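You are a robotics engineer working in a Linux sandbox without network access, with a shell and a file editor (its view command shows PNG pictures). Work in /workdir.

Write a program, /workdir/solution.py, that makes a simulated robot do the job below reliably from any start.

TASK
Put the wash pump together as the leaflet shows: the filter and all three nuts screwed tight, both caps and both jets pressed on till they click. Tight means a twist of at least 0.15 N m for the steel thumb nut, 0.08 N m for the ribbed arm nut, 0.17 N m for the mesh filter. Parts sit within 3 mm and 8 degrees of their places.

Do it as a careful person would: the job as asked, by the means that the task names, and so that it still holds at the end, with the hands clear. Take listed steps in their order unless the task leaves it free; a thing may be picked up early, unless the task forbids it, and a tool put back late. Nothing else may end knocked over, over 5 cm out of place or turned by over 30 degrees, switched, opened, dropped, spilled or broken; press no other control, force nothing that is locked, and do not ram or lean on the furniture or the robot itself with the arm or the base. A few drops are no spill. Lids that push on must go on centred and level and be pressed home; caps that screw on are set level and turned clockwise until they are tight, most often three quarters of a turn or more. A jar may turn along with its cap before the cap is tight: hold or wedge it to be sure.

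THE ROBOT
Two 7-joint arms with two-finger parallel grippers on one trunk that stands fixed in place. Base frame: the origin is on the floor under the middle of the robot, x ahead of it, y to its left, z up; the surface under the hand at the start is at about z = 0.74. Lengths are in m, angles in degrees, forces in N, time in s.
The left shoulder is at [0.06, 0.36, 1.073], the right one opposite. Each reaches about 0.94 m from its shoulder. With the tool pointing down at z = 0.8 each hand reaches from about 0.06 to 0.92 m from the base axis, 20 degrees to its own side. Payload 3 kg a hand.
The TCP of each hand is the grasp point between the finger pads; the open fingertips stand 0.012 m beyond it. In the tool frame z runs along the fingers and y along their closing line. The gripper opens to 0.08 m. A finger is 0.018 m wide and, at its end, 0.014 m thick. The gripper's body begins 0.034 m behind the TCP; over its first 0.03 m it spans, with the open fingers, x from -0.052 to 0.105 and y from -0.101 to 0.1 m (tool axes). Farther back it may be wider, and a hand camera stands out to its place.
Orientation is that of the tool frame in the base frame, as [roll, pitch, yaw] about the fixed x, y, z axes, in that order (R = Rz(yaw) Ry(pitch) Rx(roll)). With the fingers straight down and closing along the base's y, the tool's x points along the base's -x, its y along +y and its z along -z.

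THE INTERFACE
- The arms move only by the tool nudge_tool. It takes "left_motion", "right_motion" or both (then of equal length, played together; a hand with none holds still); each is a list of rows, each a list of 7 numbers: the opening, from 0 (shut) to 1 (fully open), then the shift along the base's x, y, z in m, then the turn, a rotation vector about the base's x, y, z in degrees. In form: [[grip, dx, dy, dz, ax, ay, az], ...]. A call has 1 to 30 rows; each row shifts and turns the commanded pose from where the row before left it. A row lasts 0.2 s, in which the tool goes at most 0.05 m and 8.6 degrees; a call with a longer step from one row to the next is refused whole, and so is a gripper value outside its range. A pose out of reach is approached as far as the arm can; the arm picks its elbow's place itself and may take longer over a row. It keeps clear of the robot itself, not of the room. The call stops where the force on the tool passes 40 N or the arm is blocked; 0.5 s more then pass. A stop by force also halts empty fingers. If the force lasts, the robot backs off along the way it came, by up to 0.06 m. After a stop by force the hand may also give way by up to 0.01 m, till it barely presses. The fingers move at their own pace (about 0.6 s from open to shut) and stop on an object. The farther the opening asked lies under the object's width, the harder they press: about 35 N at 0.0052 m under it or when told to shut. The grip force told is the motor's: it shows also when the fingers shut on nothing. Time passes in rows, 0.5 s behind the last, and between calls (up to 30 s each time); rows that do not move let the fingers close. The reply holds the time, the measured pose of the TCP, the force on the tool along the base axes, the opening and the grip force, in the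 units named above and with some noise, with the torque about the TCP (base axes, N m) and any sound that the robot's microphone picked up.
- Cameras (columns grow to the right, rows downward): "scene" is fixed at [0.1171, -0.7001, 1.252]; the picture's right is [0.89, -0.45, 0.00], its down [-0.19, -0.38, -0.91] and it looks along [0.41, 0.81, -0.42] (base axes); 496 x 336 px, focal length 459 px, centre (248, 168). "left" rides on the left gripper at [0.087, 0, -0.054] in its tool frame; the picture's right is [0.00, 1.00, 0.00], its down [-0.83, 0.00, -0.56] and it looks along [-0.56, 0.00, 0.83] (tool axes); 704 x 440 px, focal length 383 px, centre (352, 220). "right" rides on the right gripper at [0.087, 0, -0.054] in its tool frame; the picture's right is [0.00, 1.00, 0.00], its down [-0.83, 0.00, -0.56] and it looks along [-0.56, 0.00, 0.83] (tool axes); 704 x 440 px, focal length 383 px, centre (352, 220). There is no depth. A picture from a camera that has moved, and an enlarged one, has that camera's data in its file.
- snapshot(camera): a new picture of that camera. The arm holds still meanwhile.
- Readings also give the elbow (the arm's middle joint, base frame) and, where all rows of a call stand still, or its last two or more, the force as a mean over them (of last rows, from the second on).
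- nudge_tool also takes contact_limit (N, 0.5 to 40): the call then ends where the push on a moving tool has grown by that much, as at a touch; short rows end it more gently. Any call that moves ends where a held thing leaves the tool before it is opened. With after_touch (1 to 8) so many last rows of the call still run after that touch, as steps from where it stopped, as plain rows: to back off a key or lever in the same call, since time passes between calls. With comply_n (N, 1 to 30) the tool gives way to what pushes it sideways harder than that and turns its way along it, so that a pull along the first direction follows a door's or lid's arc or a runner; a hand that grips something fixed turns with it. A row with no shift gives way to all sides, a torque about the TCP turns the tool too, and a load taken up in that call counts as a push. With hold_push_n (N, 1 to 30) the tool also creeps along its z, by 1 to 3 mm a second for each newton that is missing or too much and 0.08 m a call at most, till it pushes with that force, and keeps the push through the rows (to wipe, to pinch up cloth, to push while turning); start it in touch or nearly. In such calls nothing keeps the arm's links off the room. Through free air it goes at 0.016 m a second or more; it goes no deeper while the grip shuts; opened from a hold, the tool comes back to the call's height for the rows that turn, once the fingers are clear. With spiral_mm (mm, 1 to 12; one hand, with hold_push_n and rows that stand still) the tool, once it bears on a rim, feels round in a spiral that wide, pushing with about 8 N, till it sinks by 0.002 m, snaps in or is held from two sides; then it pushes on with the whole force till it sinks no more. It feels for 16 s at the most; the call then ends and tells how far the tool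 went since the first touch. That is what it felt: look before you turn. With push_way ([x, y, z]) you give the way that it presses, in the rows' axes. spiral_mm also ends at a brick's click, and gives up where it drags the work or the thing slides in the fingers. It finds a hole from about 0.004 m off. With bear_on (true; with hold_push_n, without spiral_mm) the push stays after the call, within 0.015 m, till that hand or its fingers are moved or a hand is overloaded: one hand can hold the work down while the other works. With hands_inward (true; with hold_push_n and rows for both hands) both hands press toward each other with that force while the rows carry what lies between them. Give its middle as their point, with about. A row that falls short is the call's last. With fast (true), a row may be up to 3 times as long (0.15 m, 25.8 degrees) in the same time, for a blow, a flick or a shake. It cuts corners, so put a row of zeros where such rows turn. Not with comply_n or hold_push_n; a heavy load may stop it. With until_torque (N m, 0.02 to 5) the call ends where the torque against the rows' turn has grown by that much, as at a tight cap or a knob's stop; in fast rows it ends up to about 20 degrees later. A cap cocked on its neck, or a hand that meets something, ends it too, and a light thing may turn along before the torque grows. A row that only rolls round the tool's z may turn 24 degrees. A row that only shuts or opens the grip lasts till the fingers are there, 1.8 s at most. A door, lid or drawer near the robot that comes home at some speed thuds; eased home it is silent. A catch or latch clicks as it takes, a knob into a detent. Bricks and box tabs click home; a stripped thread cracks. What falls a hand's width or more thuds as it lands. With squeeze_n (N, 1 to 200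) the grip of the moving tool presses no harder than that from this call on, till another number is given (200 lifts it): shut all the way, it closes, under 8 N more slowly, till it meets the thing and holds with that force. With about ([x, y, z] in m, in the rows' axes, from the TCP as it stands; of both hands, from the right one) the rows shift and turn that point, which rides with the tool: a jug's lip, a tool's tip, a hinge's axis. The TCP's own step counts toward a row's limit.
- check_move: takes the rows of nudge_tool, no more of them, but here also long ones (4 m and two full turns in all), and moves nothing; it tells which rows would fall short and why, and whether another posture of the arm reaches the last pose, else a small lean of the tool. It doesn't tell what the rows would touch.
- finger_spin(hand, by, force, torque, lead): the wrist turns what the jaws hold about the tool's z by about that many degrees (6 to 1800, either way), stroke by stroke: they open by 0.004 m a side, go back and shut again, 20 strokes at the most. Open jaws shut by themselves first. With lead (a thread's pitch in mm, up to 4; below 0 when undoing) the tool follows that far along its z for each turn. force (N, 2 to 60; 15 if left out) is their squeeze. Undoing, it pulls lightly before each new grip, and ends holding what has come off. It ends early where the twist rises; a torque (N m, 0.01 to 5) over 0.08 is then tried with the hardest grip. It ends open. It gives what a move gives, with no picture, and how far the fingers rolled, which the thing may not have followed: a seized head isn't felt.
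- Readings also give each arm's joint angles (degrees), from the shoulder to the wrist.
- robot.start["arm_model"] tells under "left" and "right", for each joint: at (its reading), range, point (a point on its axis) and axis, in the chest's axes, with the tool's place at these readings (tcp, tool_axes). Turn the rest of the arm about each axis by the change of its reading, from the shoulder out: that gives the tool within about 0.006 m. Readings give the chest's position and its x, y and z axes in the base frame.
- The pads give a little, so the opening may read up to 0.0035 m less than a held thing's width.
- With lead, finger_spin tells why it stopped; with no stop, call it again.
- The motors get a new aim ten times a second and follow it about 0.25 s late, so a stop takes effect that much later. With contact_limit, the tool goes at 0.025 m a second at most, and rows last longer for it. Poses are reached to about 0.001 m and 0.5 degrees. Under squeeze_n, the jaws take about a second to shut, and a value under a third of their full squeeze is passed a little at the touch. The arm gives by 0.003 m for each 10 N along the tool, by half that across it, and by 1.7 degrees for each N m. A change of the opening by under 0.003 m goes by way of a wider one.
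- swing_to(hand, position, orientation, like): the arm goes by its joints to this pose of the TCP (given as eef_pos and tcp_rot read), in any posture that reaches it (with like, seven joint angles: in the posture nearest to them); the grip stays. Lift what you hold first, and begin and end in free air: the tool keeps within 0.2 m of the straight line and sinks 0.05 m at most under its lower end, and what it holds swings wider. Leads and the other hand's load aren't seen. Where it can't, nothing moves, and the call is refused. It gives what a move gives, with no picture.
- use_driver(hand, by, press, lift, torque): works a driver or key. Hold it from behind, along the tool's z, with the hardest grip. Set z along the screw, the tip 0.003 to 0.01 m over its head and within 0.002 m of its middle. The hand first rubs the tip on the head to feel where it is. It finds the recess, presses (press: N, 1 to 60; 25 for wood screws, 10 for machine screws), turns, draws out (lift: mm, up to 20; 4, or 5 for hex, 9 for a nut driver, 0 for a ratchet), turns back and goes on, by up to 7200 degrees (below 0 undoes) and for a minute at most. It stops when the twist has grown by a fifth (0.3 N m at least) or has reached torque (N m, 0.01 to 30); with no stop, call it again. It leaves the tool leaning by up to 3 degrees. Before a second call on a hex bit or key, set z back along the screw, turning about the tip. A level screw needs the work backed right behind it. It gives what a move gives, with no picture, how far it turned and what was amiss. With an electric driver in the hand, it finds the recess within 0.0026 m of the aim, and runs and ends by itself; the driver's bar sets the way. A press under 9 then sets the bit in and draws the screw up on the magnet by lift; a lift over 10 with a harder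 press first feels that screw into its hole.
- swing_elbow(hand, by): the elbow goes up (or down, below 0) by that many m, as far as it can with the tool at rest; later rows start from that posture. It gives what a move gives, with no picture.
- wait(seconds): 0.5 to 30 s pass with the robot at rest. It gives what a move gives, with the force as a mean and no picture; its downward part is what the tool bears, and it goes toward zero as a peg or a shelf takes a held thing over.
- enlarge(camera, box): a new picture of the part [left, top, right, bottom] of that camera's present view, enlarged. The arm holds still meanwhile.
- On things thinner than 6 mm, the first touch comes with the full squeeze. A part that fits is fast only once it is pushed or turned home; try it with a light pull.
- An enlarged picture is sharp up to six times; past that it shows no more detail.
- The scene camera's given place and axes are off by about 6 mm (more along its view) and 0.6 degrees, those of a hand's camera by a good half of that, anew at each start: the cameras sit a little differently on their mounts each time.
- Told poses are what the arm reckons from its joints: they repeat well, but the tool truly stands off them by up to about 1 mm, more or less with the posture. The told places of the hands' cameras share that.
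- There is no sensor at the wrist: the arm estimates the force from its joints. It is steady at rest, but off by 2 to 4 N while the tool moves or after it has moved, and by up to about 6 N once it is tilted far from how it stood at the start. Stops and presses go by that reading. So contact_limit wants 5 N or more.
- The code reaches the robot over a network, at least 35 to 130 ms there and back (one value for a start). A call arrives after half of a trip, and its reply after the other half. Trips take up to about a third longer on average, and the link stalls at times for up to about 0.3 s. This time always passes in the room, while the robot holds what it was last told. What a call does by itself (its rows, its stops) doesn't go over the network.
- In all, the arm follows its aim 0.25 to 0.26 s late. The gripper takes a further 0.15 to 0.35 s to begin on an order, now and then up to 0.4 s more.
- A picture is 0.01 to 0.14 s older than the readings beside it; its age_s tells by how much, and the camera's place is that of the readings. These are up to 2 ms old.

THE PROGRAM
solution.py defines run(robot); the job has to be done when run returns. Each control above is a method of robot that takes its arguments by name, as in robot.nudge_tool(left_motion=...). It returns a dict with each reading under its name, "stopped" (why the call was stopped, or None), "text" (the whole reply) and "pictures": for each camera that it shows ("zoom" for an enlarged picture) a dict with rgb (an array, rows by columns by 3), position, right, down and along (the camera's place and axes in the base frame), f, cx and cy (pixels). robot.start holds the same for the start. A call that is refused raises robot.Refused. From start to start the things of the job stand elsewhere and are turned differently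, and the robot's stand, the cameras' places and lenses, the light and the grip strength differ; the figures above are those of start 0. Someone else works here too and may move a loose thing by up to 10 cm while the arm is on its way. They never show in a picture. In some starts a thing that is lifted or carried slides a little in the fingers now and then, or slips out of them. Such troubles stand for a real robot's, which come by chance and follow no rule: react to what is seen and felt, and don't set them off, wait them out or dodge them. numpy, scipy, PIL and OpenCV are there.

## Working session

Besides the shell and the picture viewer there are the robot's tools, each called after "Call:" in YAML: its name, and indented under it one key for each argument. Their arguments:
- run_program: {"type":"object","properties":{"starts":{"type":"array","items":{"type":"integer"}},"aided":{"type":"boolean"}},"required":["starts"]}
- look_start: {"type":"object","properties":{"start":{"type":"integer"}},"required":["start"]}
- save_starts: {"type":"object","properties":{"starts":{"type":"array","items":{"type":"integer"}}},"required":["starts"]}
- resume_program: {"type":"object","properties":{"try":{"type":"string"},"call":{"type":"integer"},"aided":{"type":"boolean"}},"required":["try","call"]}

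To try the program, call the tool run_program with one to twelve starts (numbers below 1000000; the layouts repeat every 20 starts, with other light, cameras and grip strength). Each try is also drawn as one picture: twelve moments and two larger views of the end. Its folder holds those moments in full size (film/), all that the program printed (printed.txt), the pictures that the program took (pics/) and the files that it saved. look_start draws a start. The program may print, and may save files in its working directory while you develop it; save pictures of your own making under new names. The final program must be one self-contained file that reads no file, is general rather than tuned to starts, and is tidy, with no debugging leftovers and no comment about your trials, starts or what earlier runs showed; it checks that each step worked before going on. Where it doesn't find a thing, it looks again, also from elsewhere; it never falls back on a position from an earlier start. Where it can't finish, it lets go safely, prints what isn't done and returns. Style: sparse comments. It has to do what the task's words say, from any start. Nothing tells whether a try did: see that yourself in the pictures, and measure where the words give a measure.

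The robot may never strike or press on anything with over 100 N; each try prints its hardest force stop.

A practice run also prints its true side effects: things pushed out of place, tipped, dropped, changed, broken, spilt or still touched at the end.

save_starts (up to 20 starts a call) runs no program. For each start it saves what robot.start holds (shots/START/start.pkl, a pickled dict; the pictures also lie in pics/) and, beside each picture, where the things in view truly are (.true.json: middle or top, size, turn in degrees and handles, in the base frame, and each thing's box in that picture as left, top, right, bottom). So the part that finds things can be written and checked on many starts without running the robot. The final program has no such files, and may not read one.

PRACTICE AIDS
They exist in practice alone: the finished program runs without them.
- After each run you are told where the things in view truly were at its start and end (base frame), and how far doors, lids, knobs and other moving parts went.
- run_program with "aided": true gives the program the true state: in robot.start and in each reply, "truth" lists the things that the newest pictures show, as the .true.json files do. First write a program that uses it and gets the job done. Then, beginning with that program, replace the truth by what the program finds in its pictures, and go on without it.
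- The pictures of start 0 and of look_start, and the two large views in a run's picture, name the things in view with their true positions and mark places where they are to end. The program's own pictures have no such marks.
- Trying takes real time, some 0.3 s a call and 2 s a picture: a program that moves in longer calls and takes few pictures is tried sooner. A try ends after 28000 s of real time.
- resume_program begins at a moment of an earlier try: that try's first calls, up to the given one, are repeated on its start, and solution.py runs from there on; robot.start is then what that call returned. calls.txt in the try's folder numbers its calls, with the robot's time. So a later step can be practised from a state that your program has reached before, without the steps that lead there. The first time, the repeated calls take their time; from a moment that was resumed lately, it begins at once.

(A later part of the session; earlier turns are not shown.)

Call:
run_program:
  starts: [20,21,22,23,24,25,26,27,28,29,30,31]
  aided: true

```text
start 20: the program crashed; ended at 0 s after 1 calls; force stops 0; side effects: none; picture: runs/019_start20/film.png
truly, at the start (base frame, m): pump housing middle [0.512, 0.054, 0.764], turned -87.0 degrees; shaft seal middle [0.574, 0.256, 0.744], turned 44.0 degrees; pump impeller middle [0.638, 0.229, 0.75], turned -102.0 degrees; pump cover middle [0.446, 0.29, 0.778], turned -16.0 degrees; thrust ring middle [0.64, 0.317, 0.745], turned 58.0 degrees; spare spray arm middle [0.34, 0.072, 0.749], turned -59.0 degrees; drain valve middle [0.549, 0.182, 0.757], turned 37.0 degrees; coarse strainer middle [0.4, -0.098, 0.759], turned 111.0 degrees; impeller cap middle [0.528, 0.229, 0.745], turned -134.0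 degrees; steel thumb nut middle [0.671, -0.217, 0.749], turned -160.0 degrees; steel thumb nut middle [0.624, -0.064, 0.749], turned -11.0 degrees; ribbed arm nut middle [0.402, -0.179, 0.748], turned 88.0 degrees; spray jet middle [0.341, -0.16, 0.746], turned 159.0 degrees; spray jet middle [0.3, -0.062, 0.746], turned -144.0 degrees; valve cap middle [0.631, 0.095, 0.752], turned -177.0 degrees; mesh filter middle [0.491, -0.11, 0.763], turned -57.0 degrees
truly, at the end (base frame, m): pump housing middle [0.512, 0.054, 0.764], turned -87.0 degrees; shaft seal middle [0.574, 0.256, 0.744], turned 44.0 degrees; pump impeller middle [0.638, 0.229, 0.75], turned -102.0 degrees; pump cover middle [0.446, 0.29, 0.778], turned -16.0 degrees; thrust ring middle [0.64, 0.317, 0.745], turned 58.0 degrees; spare spray arm middle [0.34, 0.072, 0.749], turned -59.0 degrees; drain valve middle [0.549, 0.182, 0.757], turned 37.0 degrees; coarse strainer middle [0.4, -0.098, 0.759], turned 111.0 degrees; impeller cap middle [0.528, 0.229, 0.745], turned -134.0 degrees; steel thumb nut middle [0.671, -0.217, 0.749], turned -160.0 degrees; steel thumb nut middle [0.624, -0.064, 0.749], turned -11.0 degrees; ribbed arm nut middle [0.402, -0.179, 0.748], turned 88.0 degrees; spray jet middle [0.341, -0.16, 0.746], turned 159.0 degrees; spray jet middle [0.3, -0.062, 0.746], turned -144.0 degrees; valve cap middle [0.631, 0.095, 0.752], turned -177.0 degrees; mesh filter middle [0.491, -0.11, 0.763], turned -57.0 degrees
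Traceback (most recent call last):
  File "solution.py", line 623, in run
    H['left'].move(frame(380, 500, 1060))
    ~~~~~~~~~~~~~~^^^^^^^^^^^^^^^^^^^^^^^
  File "solution.py", line 470, in move
    return self.play(self.rows_to(*poses, pace=pace) + [REST] * (not options), **options)
           ~~~~~~~~~^^^^^^^^^^^^^^^^^^^^^^^^^^^^^^^^^^^^^^^^^^^^^^^^^^^^^^^^^^^^^^^^^^^^^
  File "solution.py", line 429, in play
    reply = self.call("nudge_tool", **{self.name + "_motion": table[first:first + 30]}, **options)
  File "solution.py", line 418, in call
    reply = getattr(self.robot, control)(**arguments)
Refused: 1.0012500000000002 is not a number from 0 to 1

start 21: the program ran to its end; ended at 17 s after 14 calls; force stops 0; side effects: none; picture: runs/019_start21/film.png
truly, at the start (base frame, m): pump housing middle [0.566, -0.104, 0.764], turned -78.0 degrees; shaft seal middle [0.418, 0.201, 0.744], turned -108.0 degrees; pump impeller middle [0.475, 0.063, 0.75], turned -22.0 degrees; pump cover middle [0.553, 0.182, 0.778], turned 138.0 degrees; thrust ring middle [0.331, -0.284, 0.745], turned 134.0 degrees; spare spray arm middle [0.289, 0.182, 0.749], turned -99.0 degrees; drain valve middle [0.614, -0.239, 0.757], turned 147.0 degrees; coarse strainer middle [0.48, -0.321, 0.759], turned 125.0 degrees; impeller cap middle [0.354, -0.034, 0.745], turned -98.0 degrees; steel thumb nut middle [0.409, -0.257, 0.749], turned -118.0 degrees; steel thumb nut middle [0.418, -0.05, 0.749], turned 36.0 degrees; ribbed arm nut middle [0.383, 0.036, 0.748], turned 106.0 degrees; spray jet middle [0.276, -0.183, 0.746], turned 153.0 degrees; spray jet middle [0.576, -0.286, 0.746], turned 123.0 degrees; valve cap middle [0.366, -0.186, 0.752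], turned 50.0 degrees; mesh filter middle [0.614, 0.05, 0.763], turned 90.0 degrees
truly, at the end (base frame, m): pump housing middle [0.566, -0.104, 0.764], turned -78.0 degrees; shaft seal middle [0.418, 0.201, 0.744], turned -108.0 degrees; pump impeller middle [0.475, 0.063, 0.75], turned -22.0 degrees; pump cover middle [0.553, 0.182, 0.778], turned 138.0 degrees; thrust ring middle [0.331, -0.284, 0.745], turned 134.0 degrees; spare spray arm middle [0.289, 0.182, 0.749], turned -99.0 degrees; drain valve middle [0.614, -0.239, 0.757], turned 147.0 degrees; coarse strainer middle [0.48, -0.321, 0.759], turned 125.0 degrees; impeller cap middle [0.354, -0.034, 0.745], turned -98.0 degrees; steel thumb nut middle [0.409, -0.257, 0.749], turned -118.0 degrees; steel thumb nut middle [0.418, -0.05, 0.749], turned 36.0 degrees; ribbed arm nut middle [0.383, 0.036, 0.748], turned 106.0 degrees; spray jet middle [0.276, -0.183, 0.746], turned 153.0 degrees; spray jet middle [0.576, -0.286, 0.746], turned 123.0 degrees; valve cap middle [0.366, -0.186, 0.752], turned 50.0 degrees; mesh filter middle [0.614, 0.05, 0.763], turned 90.0 degrees

start 22: the program ran to its end; ended at 16 s after 14 calls; force stops 0; side effects: none; picture: runs/019_start22/film.png
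truly, at the start (base frame, m): pump housing middle [0.636, 0.07, 0.764], turned -90.0 degrees; shaft seal middle [0.507, 0.058, 0.744], turned -136.0 degrees; pump impeller middle [0.605, 0.386, 0.75], turned -115.0 degrees; pump cover middle [0.606, 0.263, 0.778], turned 88.0 degrees; thrust ring middle [0.365, 0.325, 0.745], turned 73.0 degrees; spare spray arm middle [0.385, 0.181, 0.749], turned -78.0 degrees; drain valve middle [0.761, 0.001, 0.757], turned 148.0 degrees; coarse strainer middle [0.368, 0.028, 0.759], turned -49.0 degrees; impeller cap middle [0.51, 0.23, 0.745], turned 108.0 degrees; steel thumb nut middle [0.39, -0.074, 0.749], turned -52.0 degrees; steel thumb nut middle [0.672, -0.144, 0.749], turned -166.0 degrees; ribbed arm nut middle [0.572, -0.149, 0.748], turned 36.0 degrees; spray jet middle [0.515, -0.023, 0.746], turned 107.0 degrees; spray jet middle [0.759, 0.17, 0.746], turned 67.0 degrees; valve cap middle [0.577, -0.061, 0.752], turned -175.0 degrees; mesh filter middle [0.707, -0.077, 0.763], turned 60.0 degrees
truly, at the end (base frame, m): pump housing middle [0.636, 0.07, 0.764], turned -90.0 degrees; shaft seal middle [0.507, 0.058, 0.744], turned -136.0 degrees; pump impeller middle [0.605, 0.386, 0.75], turned -115.0 degrees; pump cover middle [0.606, 0.263, 0.778], turned 88.0 degrees; thrust ring middle [0.365, 0.325, 0.745], turned 73.0 degrees; spare spray arm middle [0.385, 0.181, 0.749], turned -78.0 degrees; drain valve middle [0.761, 0.001, 0.757], turned 148.0 degrees; coarse strainer middle [0.368, 0.028, 0.759], turned -49.0 degrees; impeller cap middle [0.51, 0.23, 0.745], turned 108.0 degrees; steel thumb nut middle [0.39, -0.074, 0.749], turned -52.0 degrees; steel thumb nut middle [0.672, -0.144, 0.749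], turned -166.0 degrees; ribbed arm nut middle [0.572, -0.149, 0.748], turned 36.0 degrees; spray jet middle [0.515, -0.023, 0.746], turned 107.0 degrees; spray jet middle [0.759, 0.17, 0.746], turned 67.0 degrees; valve cap middle [0.577, -0.061, 0.752], turned -175.0 degrees; mesh filter middle [0.707, -0.077, 0.763], turned 60.0 degrees

start 23: the program ran to its end; ended at 17 s after 14 calls; force stops 0; side effects: none; picture: runs/019_start23/film.png
truly, at the start (base frame, m): pump housing middle [0.525, 0.0, 0.764], turned -90.0 degrees; pump impeller middle [0.328, -0.19, 0.75], turned -1.0 degrees; pump cover middle [0.451, 0.155, 0.778], turned 85.0 degrees; thrust ring middle [0.341, 0.137, 0.745], turned -110.0 degrees; spare spray arm middle [0.378, 0.0, 0.749], turned -89.0 degrees; drain valve middle [0.435, -0.13, 0.757], turned 158.0 degrees; coarse strainer middle [0.603, -0.152, 0.759], turned 153.0 degrees; steel thumb nut middle [0.27, -0.095, 0.749], turned -176.0 degrees; steel thumb nut middle [0.392, -0.24, 0.749], turned -29.0 degrees; ribbed arm nut middle [0.338, 0.193, 0.748], turned 92.0 degrees; spray jet middle [0.264, -0.149, 0.746], turned -28.0 degrees; spray jet middle [0.314, 0.054, 0.746], turned 10.0 degrees; valve cap middle [0.617, 0.261, 0.752], turned 4.0 degrees; mesh filter middle [0.494, -0.219, 0.763], turned 8.0 degrees; soap pump middle [0.62, -0.495, 0.808], turned -90.0 degrees; wash pump leaflet middle [0.826, -0.015, 0.873], turned -73.0 degrees
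truly, at the end (base frame, m): pump housing middle [0.525, 0.0, 0.764], turned -90.0 degrees; shaft seal middle [0.509, 0.313, 0.744], turned -74.0 degrees; pump impeller middle [0.328, -0.19, 0.75], turned -1.0 degrees; pump cover middle [0.451, 0.155, 0.778], turned 85.0 degrees; thrust ring middle [0.341, 0.137, 0.745], turned -110.0 degrees; spare spray arm middle [0.378, 0.0, 0.749], turned -89.0 degrees; drain valve middle [0.435, -0.13, 0.757], turned 158.0 degrees; coarse strainer middle [0.603, -0.152, 0.759], turned 153.0 degrees; impeller cap middle [0.443, 0.266, 0.745], turned 20.0 degrees; steel thumb nut middle [0.27, -0.095, 0.749], turned -176.0 degrees; steel thumb nut middle [0.392, -0.24, 0.749], turned -29.0 degrees; ribbed arm nut middle [0.338, 0.193, 0.748], turned 92.0 degrees; spray jet middle [0.264, -0.149, 0.746], turned -28.0 degrees; spray jet middle [0.314, 0.054, 0.746], turned 10.0 degrees; valve cap middle [0.617, 0.261, 0.752], turned 4.0 degrees; mesh filter middle [0.494, -0.219, 0.763], turned 8.0 degrees

start 24: the program crashed; ended at 0 s after 1 calls; force stops 0; side effects: none; picture: runs/019_start24/film.png
truly, at the start (base frame, m): pump housing middle [0.479, 0.007, 0.764], turned -171.0 degrees; shaft seal middle [0.546, 0.128, 0.744], turned 13.0 degrees; pump impeller middle [0.589, 0.304, 0.75], turned 159.0 degrees; pump cover middle [0.369, 0.24, 0.778], turned 115.0 degrees; thrust ring middle [0.376, 0.145, 0.745], turned -160.0 degrees; spare spray arm middle [0.289, 0.012, 0.749], turned -111.0 degrees; drain valve middle [0.584, 0.158, 0.757], turned 164.0 degrees; coarse strainer middle [0.617, -0.185, 0.759], turned -88.0 degrees; impeller cap middle [0.479, 0.249, 0.745], turned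 53.0 degrees; steel thumb nut middle [0.444, -0.228, 0.749], turned -34.0 degrees; steel thumb nut middle [0.511, -0.126, 0.749], turned -15.0 degrees; ribbed arm nut middle [0.273, -0.252, 0.748], turned 173.0 degrees; spray jet middle [0.388, -0.138, 0.746], turned 107.0 degrees; spray jet middle [0.517, -0.189, 0.746], turned -109.0 degrees; valve cap middle [0.641, -0.022, 0.752], turned 27.0 degrees; mesh filter middle [0.317, -0.183, 0.763], turned -117.0 degrees
truly, at the end (base frame, m): pump housing middle [0.479, 0.007, 0.764], turned -171.0 degrees; shaft seal middle [0.546, 0.128, 0.744], turned 13.0 degrees; pump impeller middle [0.589, 0.304, 0.75], turned 159.0 degrees; pump cover middle [0.369, 0.24, 0.778], turned 115.0 degrees; thrust ring middle [0.376, 0.145, 0.745], turned -160.0 degrees; spare spray arm middle [0.289, 0.012, 0.749], turned -111.0 degrees; drain valve middle [0.584, 0.158, 0.757], turned 164.0 degrees; coarse strainer middle [0.617, -0.185, 0.759], turned -88.0 degrees; impeller cap middle [0.479, 0.249, 0.745], turned 53.0 degrees; steel thumb nut middle [0.444, -0.228, 0.749], turned -34.0 degrees; steel thumb nut middle [0.511, -0.126, 0.749], turned -15.0 degrees; ribbed arm nut middle [0.273, -0.252, 0.748], turned 173.0 degrees; spray jet middle [0.388, -0.138, 0.746], turned 107.0 degrees; spray jet middle [0.517, -0.189, 0.746], turned -109.0 degrees; valve cap middle [0.641, -0.022, 0.752], turned 27.0 degrees; mesh filter middle [0.317, -0.183, 0.763], turned -117.0 degrees
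Traceback (most recent call last):
  File "solution.py", line 623, in run
    H['left'].move(frame(380, 500, 1060))
    ~~~~~~~~~~~~~~^^^^^^^^^^^^^^^^^^^^^^^
  File "solution.py", line 470, in move
    return self.play(self.rows_to(*poses, pace=pace) + [REST] * (not options), **options)
           ~~~~~~~~~^^^^^^^^^^^^^^^^^^^^^^^^^^^^^^^^^^^^^^^^^^^^^^^^^^^^^^^^^^^^^^^^^^^^^
  File "solution.py", line 429, in play
    reply = self.call("nudge_tool", **{self.name + "_motion": table[first:first + 30]}, **options)
  File "solution.py", line 418, in call
    reply = getattr(self.robot, control)(**arguments)
Refused: 1.0012500000000002 is not a number from 0 to 1

start 25: the program ran to its end; ended at 17 s after 14 calls; force stops 0; side effects: none; picture: runs/019_start25/film.png
truly, at the start (base frame, m): pump housing middle [0.579, -0.022, 0.764], turned -92.0 degrees; shaft seal middle [0.439, 0.053, 0.744], turned 175.0 degrees; pump impeller middle [0.338, 0.034, 0.75], turned -166.0 degrees; pump cover middle [0.667, 0.237, 0.778], turned 20.0 degrees; thrust ring middle [0.489, 0.236, 0.745], turned -87.0 degrees; spare spray arm middle [0.386, -0.083, 0.749], turned -32.0 degrees; drain valve middle [0.565, 0.106, 0.757], turned 101.0 degrees; coarse strainer middle [0.582, -0.276, 0.759], turned -113.0 degrees; impeller cap middle [0.684, -0.101, 0.745], turned 90.0 degrees; steel thumb nut middle [0.429, -0.311, 0.749], turned 92.0 degrees; steel thumb nut middle [0.65, -0.306, 0.749], turned -58.0 degrees; ribbed arm nut middle [0.41, 0.103, 0.748], turned -159.0 degrees; spray jet middle [0.602, -0.167, 0.746], turned -167.0 degrees; spray jet middle [0.534, -0.147, 0.746], turned -131.0 degrees; valve cap middle [0.664, -0.159, 0.752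], turned -175.0 degrees; mesh filter middle [0.361, -0.267, 0.763], turned -92.0 degrees
truly, at the end (base frame, m): pump housing middle [0.579, -0.022, 0.764], turned -92.0 degrees; shaft seal middle [0.439, 0.053, 0.744], turned 175.0 degrees; pump impeller middle [0.338, 0.034, 0.75], turned -166.0 degrees; pump cover middle [0.667, 0.237, 0.778], turned 20.0 degrees; thrust ring middle [0.489, 0.236, 0.745], turned -87.0 degrees; spare spray arm middle [0.386, -0.083, 0.749], turned -32.0 degrees; drain valve middle [0.565, 0.106, 0.757], turned 101.0 degrees; coarse strainer middle [0.582, -0.276, 0.759], turned -113.0 degrees; impeller cap middle [0.684, -0.101, 0.745], turned 90.0 degrees; steel thumb nut middle [0.429, -0.311, 0.749], turned 92.0 degrees; steel thumb nut middle [0.65, -0.306, 0.749], turned -58.0 degrees; ribbed arm nut middle [0.41, 0.103, 0.748], turned -159.0 degrees; spray jet middle [0.602, -0.167, 0.746], turned -167.0 degrees; spray jet middle [0.534, -0.147, 0.746], turned -131.0 degrees; valve cap middle [0.664, -0.159, 0.752], turned -175.0 degrees; mesh filter middle [0.361, -0.267, 0.763], turned -92.0 degrees

start 26: the program ran to its end; ended at 17 s after 14 calls; force stops 0; side effects: none; picture: runs/019_start26/film.png
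truly, at the start (base frame, m): pump housing middle [0.575, -0.1, 0.764], turned -90.0 degrees; shaft seal middle [0.416, -0.043, 0.744], turned -175.0 degrees; pump impeller middle [0.512, 0.061, 0.75], turned -180.0 degrees; pump cover middle [0.603, 0.07, 0.778], turned -1.0 degrees; thrust ring middle [0.445, -0.09, 0.745], turned 103.0 degrees; spare spray arm middle [0.455, -0.257, 0.749], turned -90.0 degrees; drain valve middle [0.685, 0.031, 0.757], turned 122.0 degrees; coarse strainer middle [0.544, -0.354, 0.759], turned -40.0 degrees; impeller cap middle [0.47, 0.196, 0.745], turned -151.0 degrees; steel thumb nut middle [0.349, -0.261, 0.749], turned 161.0 degrees; steel thumb nut middle [0.446, 0.06, 0.749], turned 8.0 degrees; ribbed arm nut middle [0.632, -0.24, 0.748], turned 170.0 degrees; spray jet middle [0.718, -0.304, 0.746], turned -60.0 degrees; spray jet middle [0.313, -0.072, 0.746], turned -38.0 degrees; valve cap middle [0.712, -0.06, 0.752], turned 168.0 degrees; mesh filter middle [0.56, -0.251, 0.763], turned -157.0 degrees
truly, at the end (base frame, m): pump housing middle [0.575, -0.1, 0.764], turned -90.0 degrees; shaft seal middle [0.416, -0.043, 0.744], turned -175.0 degrees; pump impeller middle [0.512, 0.061, 0.75], turned -180.0 degrees; pump cover middle [0.603, 0.07, 0.778], turned -1.0 degrees; thrust ring middle [0.445, -0.09, 0.745], turned 103.0 degrees; spare spray arm middle [0.455, -0.257, 0.749], turned -90.0 degrees; drain valve middle [0.685, 0.031, 0.757], turned 122.0 degrees; coarse strainer middle [0.544, -0.354, 0.759], turned -40.0 degrees; impeller cap middle [0.47, 0.196, 0.745], turned -151.0 degrees; steel thumb nut middle [0.349, -0.261, 0.749], turned 161.0 degrees; steel thumb nut middle [0.446, 0.06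, 0.749], turned 8.0 degrees; ribbed arm nut middle [0.632, -0.24, 0.748], turned 170.0 degrees; spray jet middle [0.718, -0.304, 0.746], turned -60.0 degrees; spray jet middle [0.313, -0.072, 0.746], turned -38.0 degrees; valve cap middle [0.712, -0.06, 0.752], turned 168.0 degrees; mesh filter middle [0.56, -0.251, 0.763], turned -157.0 degrees

start 27: the program ran to its end; ended at 16 s after 14 calls; force stops 0; side effects: none; picture: runs/019_start27/film.png
truly, at the start (base frame, m): pump housing middle [0.559, 0.025, 0.764], turned -87.0 degrees; shaft seal middle [0.503, 0.249, 0.744], turned -79.0 degrees; pump impeller middle [0.353, 0.219, 0.75], turned 126.0 degrees; pump cover middle [0.676, 0.219, 0.778], turned -139.0 degrees; thrust ring middle [0.571, 0.22, 0.745], turned 146.0 degrees; spare spray arm middle [0.404, -0.043, 0.749], turned 105.0 degrees; drain valve middle [0.329, 0.025, 0.757], turned -12.0 degrees; coarse strainer middle [0.708, -0.15, 0.759], turned 128.0 degrees; impeller cap middle [0.422, 0.135, 0.745], turned 3.0 degrees; steel thumb nut middle [0.333, -0.245, 0.749], turned 170.0 degrees; steel thumb nut middle [0.598, -0.258, 0.749], turned 134.0 degrees; ribbed arm nut middle [0.434, -0.264, 0.748], turned 87.0 degrees; spray jet middle [0.725, 0.055, 0.746], turned 64.0 degrees; spray jet middle [0.537, -0.199, 0.746], turned -17.0 degrees; valve cap middle [0.674, 0.1, 0.752], turned 109.0 degrees; mesh filter middle [0.577, -0.139, 0.763], turned -94.0 degrees
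truly, at the end (base frame, m): pump housing middle [0.559, 0.025, 0.764], turned -87.0 degrees; shaft seal middle [0.503, 0.249, 0.744], turned -79.0 degrees; pump impeller middle [0.353, 0.219, 0.75], turned 126.0 degrees; pump cover middle [0.676, 0.219, 0.778], turned -139.0 degrees; thrust ring middle [0.571, 0.22, 0.745], turned 146.0 degrees; spare spray arm middle [0.404, -0.043, 0.749], turned 105.0 degrees; drain valve middle [0.329, 0.025, 0.757], turned -12.0 degrees; coarse strainer middle [0.708, -0.15, 0.759], turned 128.0 degrees; impeller cap middle [0.422, 0.135, 0.745], turned 3.0 degrees; steel thumb nut middle [0.333, -0.245, 0.749], turned 170.0 degrees; steel thumb nut middle [0.598, -0.258, 0.749], turned 134.0 degrees; ribbed arm nut middle [0.434, -0.264, 0.748], turned 87.0 degrees; spray jet middle [0.725, 0.055, 0.746], turned 64.0 degrees; spray jet middle [0.537, -0.199, 0.746], turned -17.0 degrees; valve cap middle [0.674, 0.1, 0.752], turned 109.0 degrees; mesh filter middle [0.577, -0.139, 0.763], turned -94.0 degrees

start 28: the program ran to its end; ended at 16 s after 14 calls; force stops 0; side effects: none; picture: runs/019_start28/film.png
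truly, at the start (base frame, m): pump housing middle [0.633, 0.022, 0.764], turned 98.0 degrees; shaft seal middle [0.491, -0.043, 0.744], turned -89.0 degrees; pump impeller middle [0.536, 0.251, 0.75], turned 33.0 degrees; pump cover middle [0.676, 0.294, 0.778], turned 106.0 degrees; thrust ring middle [0.437, 0.106, 0.745], turned 27.0 degrees; spare spray arm middle [0.431, -0.239, 0.749], turned -96.0 degrees; drain valve middle [0.768, 0.035, 0.757], turned 78.0 degrees; coarse strainer middle [0.576, -0.163, 0.759], turned 25.0 degrees; impeller cap middle [0.438, 0.198, 0.745], turned -89.0 degrees; steel thumb nut middle [0.444, -0.063, 0.749], turned -159.0 degrees; steel thumb nut middle [0.504, -0.099, 0.749], turned -37.0 degrees; ribbed arm nut middle [0.384, -0.042, 0.748], turned -6.0 degrees; spray jet middle [0.818, -0.206, 0.746], turned -5.0 degrees; spray jet middle [0.516, -0.261, 0.746], turned 123.0 degrees; valve cap middle [0.693, 0.209, 0.752], turned 174.0 degrees; mesh filter middle [0.698, -0.15, 0.763], turned -84.0 degrees
truly, at the end (base frame, m): pump housing middle [0.633, 0.022, 0.764], turned 98.0 degrees; shaft seal middle [0.491, -0.043, 0.744], turned -89.0 degrees; pump impeller middle [0.536, 0.251, 0.75], turned 33.0 degrees; pump cover middle [0.676, 0.294, 0.778], turned 106.0 degrees; thrust ring middle [0.437, 0.106, 0.745], turned 27.0 degrees; spare spray arm middle [0.431, -0.239, 0.749], turned -96.0 degrees; drain valve middle [0.768, 0.035, 0.757], turned 78.0 degrees; coarse strainer middle [0.576, -0.163, 0.759], turned 25.0 degrees; impeller cap middle [0.438, 0.198, 0.745], turned -89.0 degrees; steel thumb nut middle [0.444, -0.063, 0.749], turned -159.0 degrees; steel thumb nut middle [0.504, -0.099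, 0.749], turned -37.0 degrees; ribbed arm nut middle [0.384, -0.042, 0.748], turned -6.0 degrees; spray jet middle [0.818, -0.206, 0.746], turned -5.0 degrees; spray jet middle [0.516, -0.261, 0.746], turned 123.0 degrees; valve cap middle [0.693, 0.209, 0.752], turned 174.0 degrees; mesh filter middle [0.698, -0.15, 0.763], turned -84.0 degrees

start 29: the program ran to its end; ended at 16 s after 14 calls; force stops 0; side effects: none; picture: runs/019_start29/film.png
truly, at the start (base frame, m): pump housing middle [0.537, 0.059, 0.764], turned -94.0 degrees; shaft seal middle [0.394, 0.333, 0.744], turned -83.0 degrees; pump impeller middle [0.299, 0.005, 0.75], turned 54.0 degrees; pump cover middle [0.62, 0.311, 0.778], turned -107.0 degrees; thrust ring middle [0.477, 0.264, 0.745], turned -137.0 degrees; spare spray arm middle [0.336, 0.164, 0.749], turned -61.0 degrees; drain valve middle [0.518, 0.215, 0.757], turned -50.0 degrees; coarse strainer middle [0.66, -0.106, 0.759], turned -98.0 degrees; impeller cap middle [0.45, 0.197, 0.745], turned -162.0 degrees; steel thumb nut middle [0.408, -0.149, 0.749], turned 131.0 degrees; steel thumb nut middle [0.384, -0.202, 0.749], turned -94.0 degrees; ribbed arm nut middle [0.351, -0.113, 0.748], turned -104.0 degrees; spray jet middle [0.304, -0.073, 0.746], turned 20.0 degrees; spray jet middle [0.75, -0.134, 0.746], turned 19.0 degrees; valve cap middle [0.678, 0.045, 0.752], turned -51.0 degrees; mesh filter middle [0.521, -0.139, 0.763], turned -106.0 degrees
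truly, at the end (base frame, m): pump housing middle [0.537, 0.059, 0.764], turned -94.0 degrees; shaft seal middle [0.394, 0.333, 0.744], turned -83.0 degrees; pump impeller middle [0.299, 0.005, 0.75], turned 54.0 degrees; pump cover middle [0.62, 0.311, 0.778], turned -107.0 degrees; thrust ring middle [0.477, 0.264, 0.745], turned -137.0 degrees; spare spray arm middle [0.336, 0.164, 0.749], turned -61.0 degrees; drain valve middle [0.518, 0.215, 0.757], turned -50.0 degrees; coarse strainer middle [0.66, -0.106, 0.759], turned -98.0 degrees; impeller cap middle [0.45, 0.197, 0.745], turned -162.0 degrees; steel thumb nut middle [0.408, -0.149, 0.749], turned 131.0 degrees; steel thumb nut middle [0.384, -0.202, 0.749], turned -94.0 degrees; ribbed arm nut middle [0.351, -0.113, 0.748], turned -104.0 degrees; spray jet middle [0.304, -0.073, 0.746], turned 20.0 degrees; spray jet middle [0.75, -0.134, 0.746], turned 19.0 degrees; valve cap middle [0.678, 0.045, 0.752], turned -51.0 degrees; mesh filter middle [0.521, -0.139, 0.763], turned -106.0 degrees

start 30: the program ran to its end; ended at 16 s after 14 calls; force stops 0; side effects: none; picture: runs/019_start30/film.png
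truly, at the start (base frame, m): pump housing middle [0.56, -0.029, 0.764], turned -78.0 degrees; shaft seal middle [0.377, 0.21, 0.744], turned -31.0 degrees; pump impeller middle [0.344, 0.113, 0.75], turned 6.0 degrees; pump cover middle [0.633, 0.193, 0.778], turned 5.0 degrees; thrust ring middle [0.475, 0.318, 0.745], turned -138.0 degrees; spare spray arm middle [0.353, -0.044, 0.749], turned -86.0 degrees; drain valve middle [0.535, 0.192, 0.757], turned 55.0 degrees; coarse strainer middle [0.546, -0.197, 0.759], turned -25.0 degrees; impeller cap middle [0.411, 0.102, 0.745], turned -177.0 degrees; steel thumb nut middle [0.42, -0.204, 0.749], turned 156.0 degrees; steel thumb nut middle [0.45, -0.262, 0.749], turned 155.0 degrees; ribbed arm nut middle [0.277, -0.03, 0.748], turned -123.0 degrees; spray jet middle [0.273, 0.075, 0.746], turned -6.0 degrees; spray jet middle [0.401, -0.143, 0.746], turned -76.0 degrees; valve cap middle [0.659, -0.203, 0.752], turned 132.0 degrees; mesh filter middle [0.277, -0.106, 0.763], turned 153.0 degrees
truly, at the end (base frame, m): pump housing middle [0.56, -0.029, 0.764], turned -78.0 degrees; shaft seal middle [0.377, 0.21, 0.744], turned -31.0 degrees; pump impeller middle [0.344, 0.113, 0.75], turned 6.0 degrees; pump cover middle [0.633, 0.193, 0.778], turned 5.0 degrees; thrust ring middle [0.475, 0.318, 0.745], turned -138.0 degrees; spare spray arm middle [0.353, -0.044, 0.749], turned -86.0 degrees; drain valve middle [0.535, 0.192, 0.757], turned 55.0 degrees; coarse strainer middle [0.546, -0.197, 0.759], turned -25.0 degrees; impeller cap middle [0.411, 0.102, 0.745], turned -177.0 degrees; steel thumb nut middle [0.42, -0.204, 0.749], turned 156.0 degrees; steel thumb nut middle [0.45, -0.262, 0.749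], turned 155.0 degrees; ribbed arm nut middle [0.277, -0.03, 0.748], turned -123.0 degrees; spray jet middle [0.273, 0.075, 0.746], turned -6.0 degrees; spray jet middle [0.401, -0.143, 0.746], turned -76.0 degrees; valve cap middle [0.659, -0.203, 0.752], turned 132.0 degrees; mesh filter middle [0.277, -0.106, 0.763], turned 153.0 degrees

start 31: the program ran to its end; ended at 17 s after 14 calls; force stops 0; side effects: none; picture: runs/019_start31/film.png
truly, at the start (base frame, m): pump housing middle [0.633, -0.11, 0.764], turned -88.0 degrees; shaft seal middle [0.412, 0.039, 0.744], turned -121.0 degrees; pump impeller middle [0.394, -0.193, 0.75], turned -76.0 degrees; pump cover middle [0.703, 0.112, 0.778], turned -73.0 degrees; thrust ring middle [0.694, 0.233, 0.745], turned -142.0 degrees; spare spray arm middle [0.428, -0.066, 0.749], turned 151.0 degrees; drain valve middle [0.614, 0.018, 0.757], turned -5.0 degrees; coarse strainer middle [0.524, -0.357, 0.759], turned 175.0 degrees; impeller cap middle [0.481, 0.195, 0.745], turned -43.0 degrees; steel thumb nut middle [0.482, 0.057, 0.749], turned -163.0 degrees; steel thumb nut middle [0.397, -0.287, 0.749], turned -63.0 degrees; ribbed arm nut middle [0.51, -0.234, 0.748], turned -66.0 degrees; spray jet middle [0.451, -0.247, 0.746], turned 14.0 degrees; spray jet middle [0.725, -0.296, 0.746], turned -114.0 degrees; valve cap middle [0.847, -0.288, 0.752], turned -173.0 degrees; mesh filter middle [0.63, -0.266, 0.763], turned -70.0 degrees
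truly, at the end (base frame, m): pump housing middle [0.633, -0.11, 0.764], turned -88.0 degrees; shaft seal middle [0.412, 0.039, 0.744], turned -121.0 degrees; pump impeller middle [0.394, -0.193, 0.75], turned -76.0 degrees; pump cover middle [0.703, 0.112, 0.778], turned -73.0 degrees; thrust ring middle [0.694, 0.233, 0.745], turned -142.0 degrees; spare spray arm middle [0.428, -0.066, 0.749], turned 151.0 degrees; drain valve middle [0.614, 0.018, 0.757], turned -5.0 degrees; coarse strainer middle [0.524, -0.357, 0.759], turned 175.0 degrees; impeller cap middle [0.481, 0.195, 0.745], turned -43.0 degrees; steel thumb nut middle [0.482, 0.057, 0.749], turned -163.0 degrees; steel thumb nut middle [0.397, -0.287, 0.749], turned -63.0 degrees; ribbed arm nut middle [0.51, -0.234, 0.748], turned -66.0 degrees; spray jet middle [0.451, -0.247, 0.746], turned 14.0 degrees; spray jet middle [0.725, -0.296, 0.746], turned -114.0 degrees; valve cap middle [0.847, -0.288, 0.752], turned -173.0 degrees; mesh filter middle [0.63, -0.266, 0.763], turned -70.0 degrees
```

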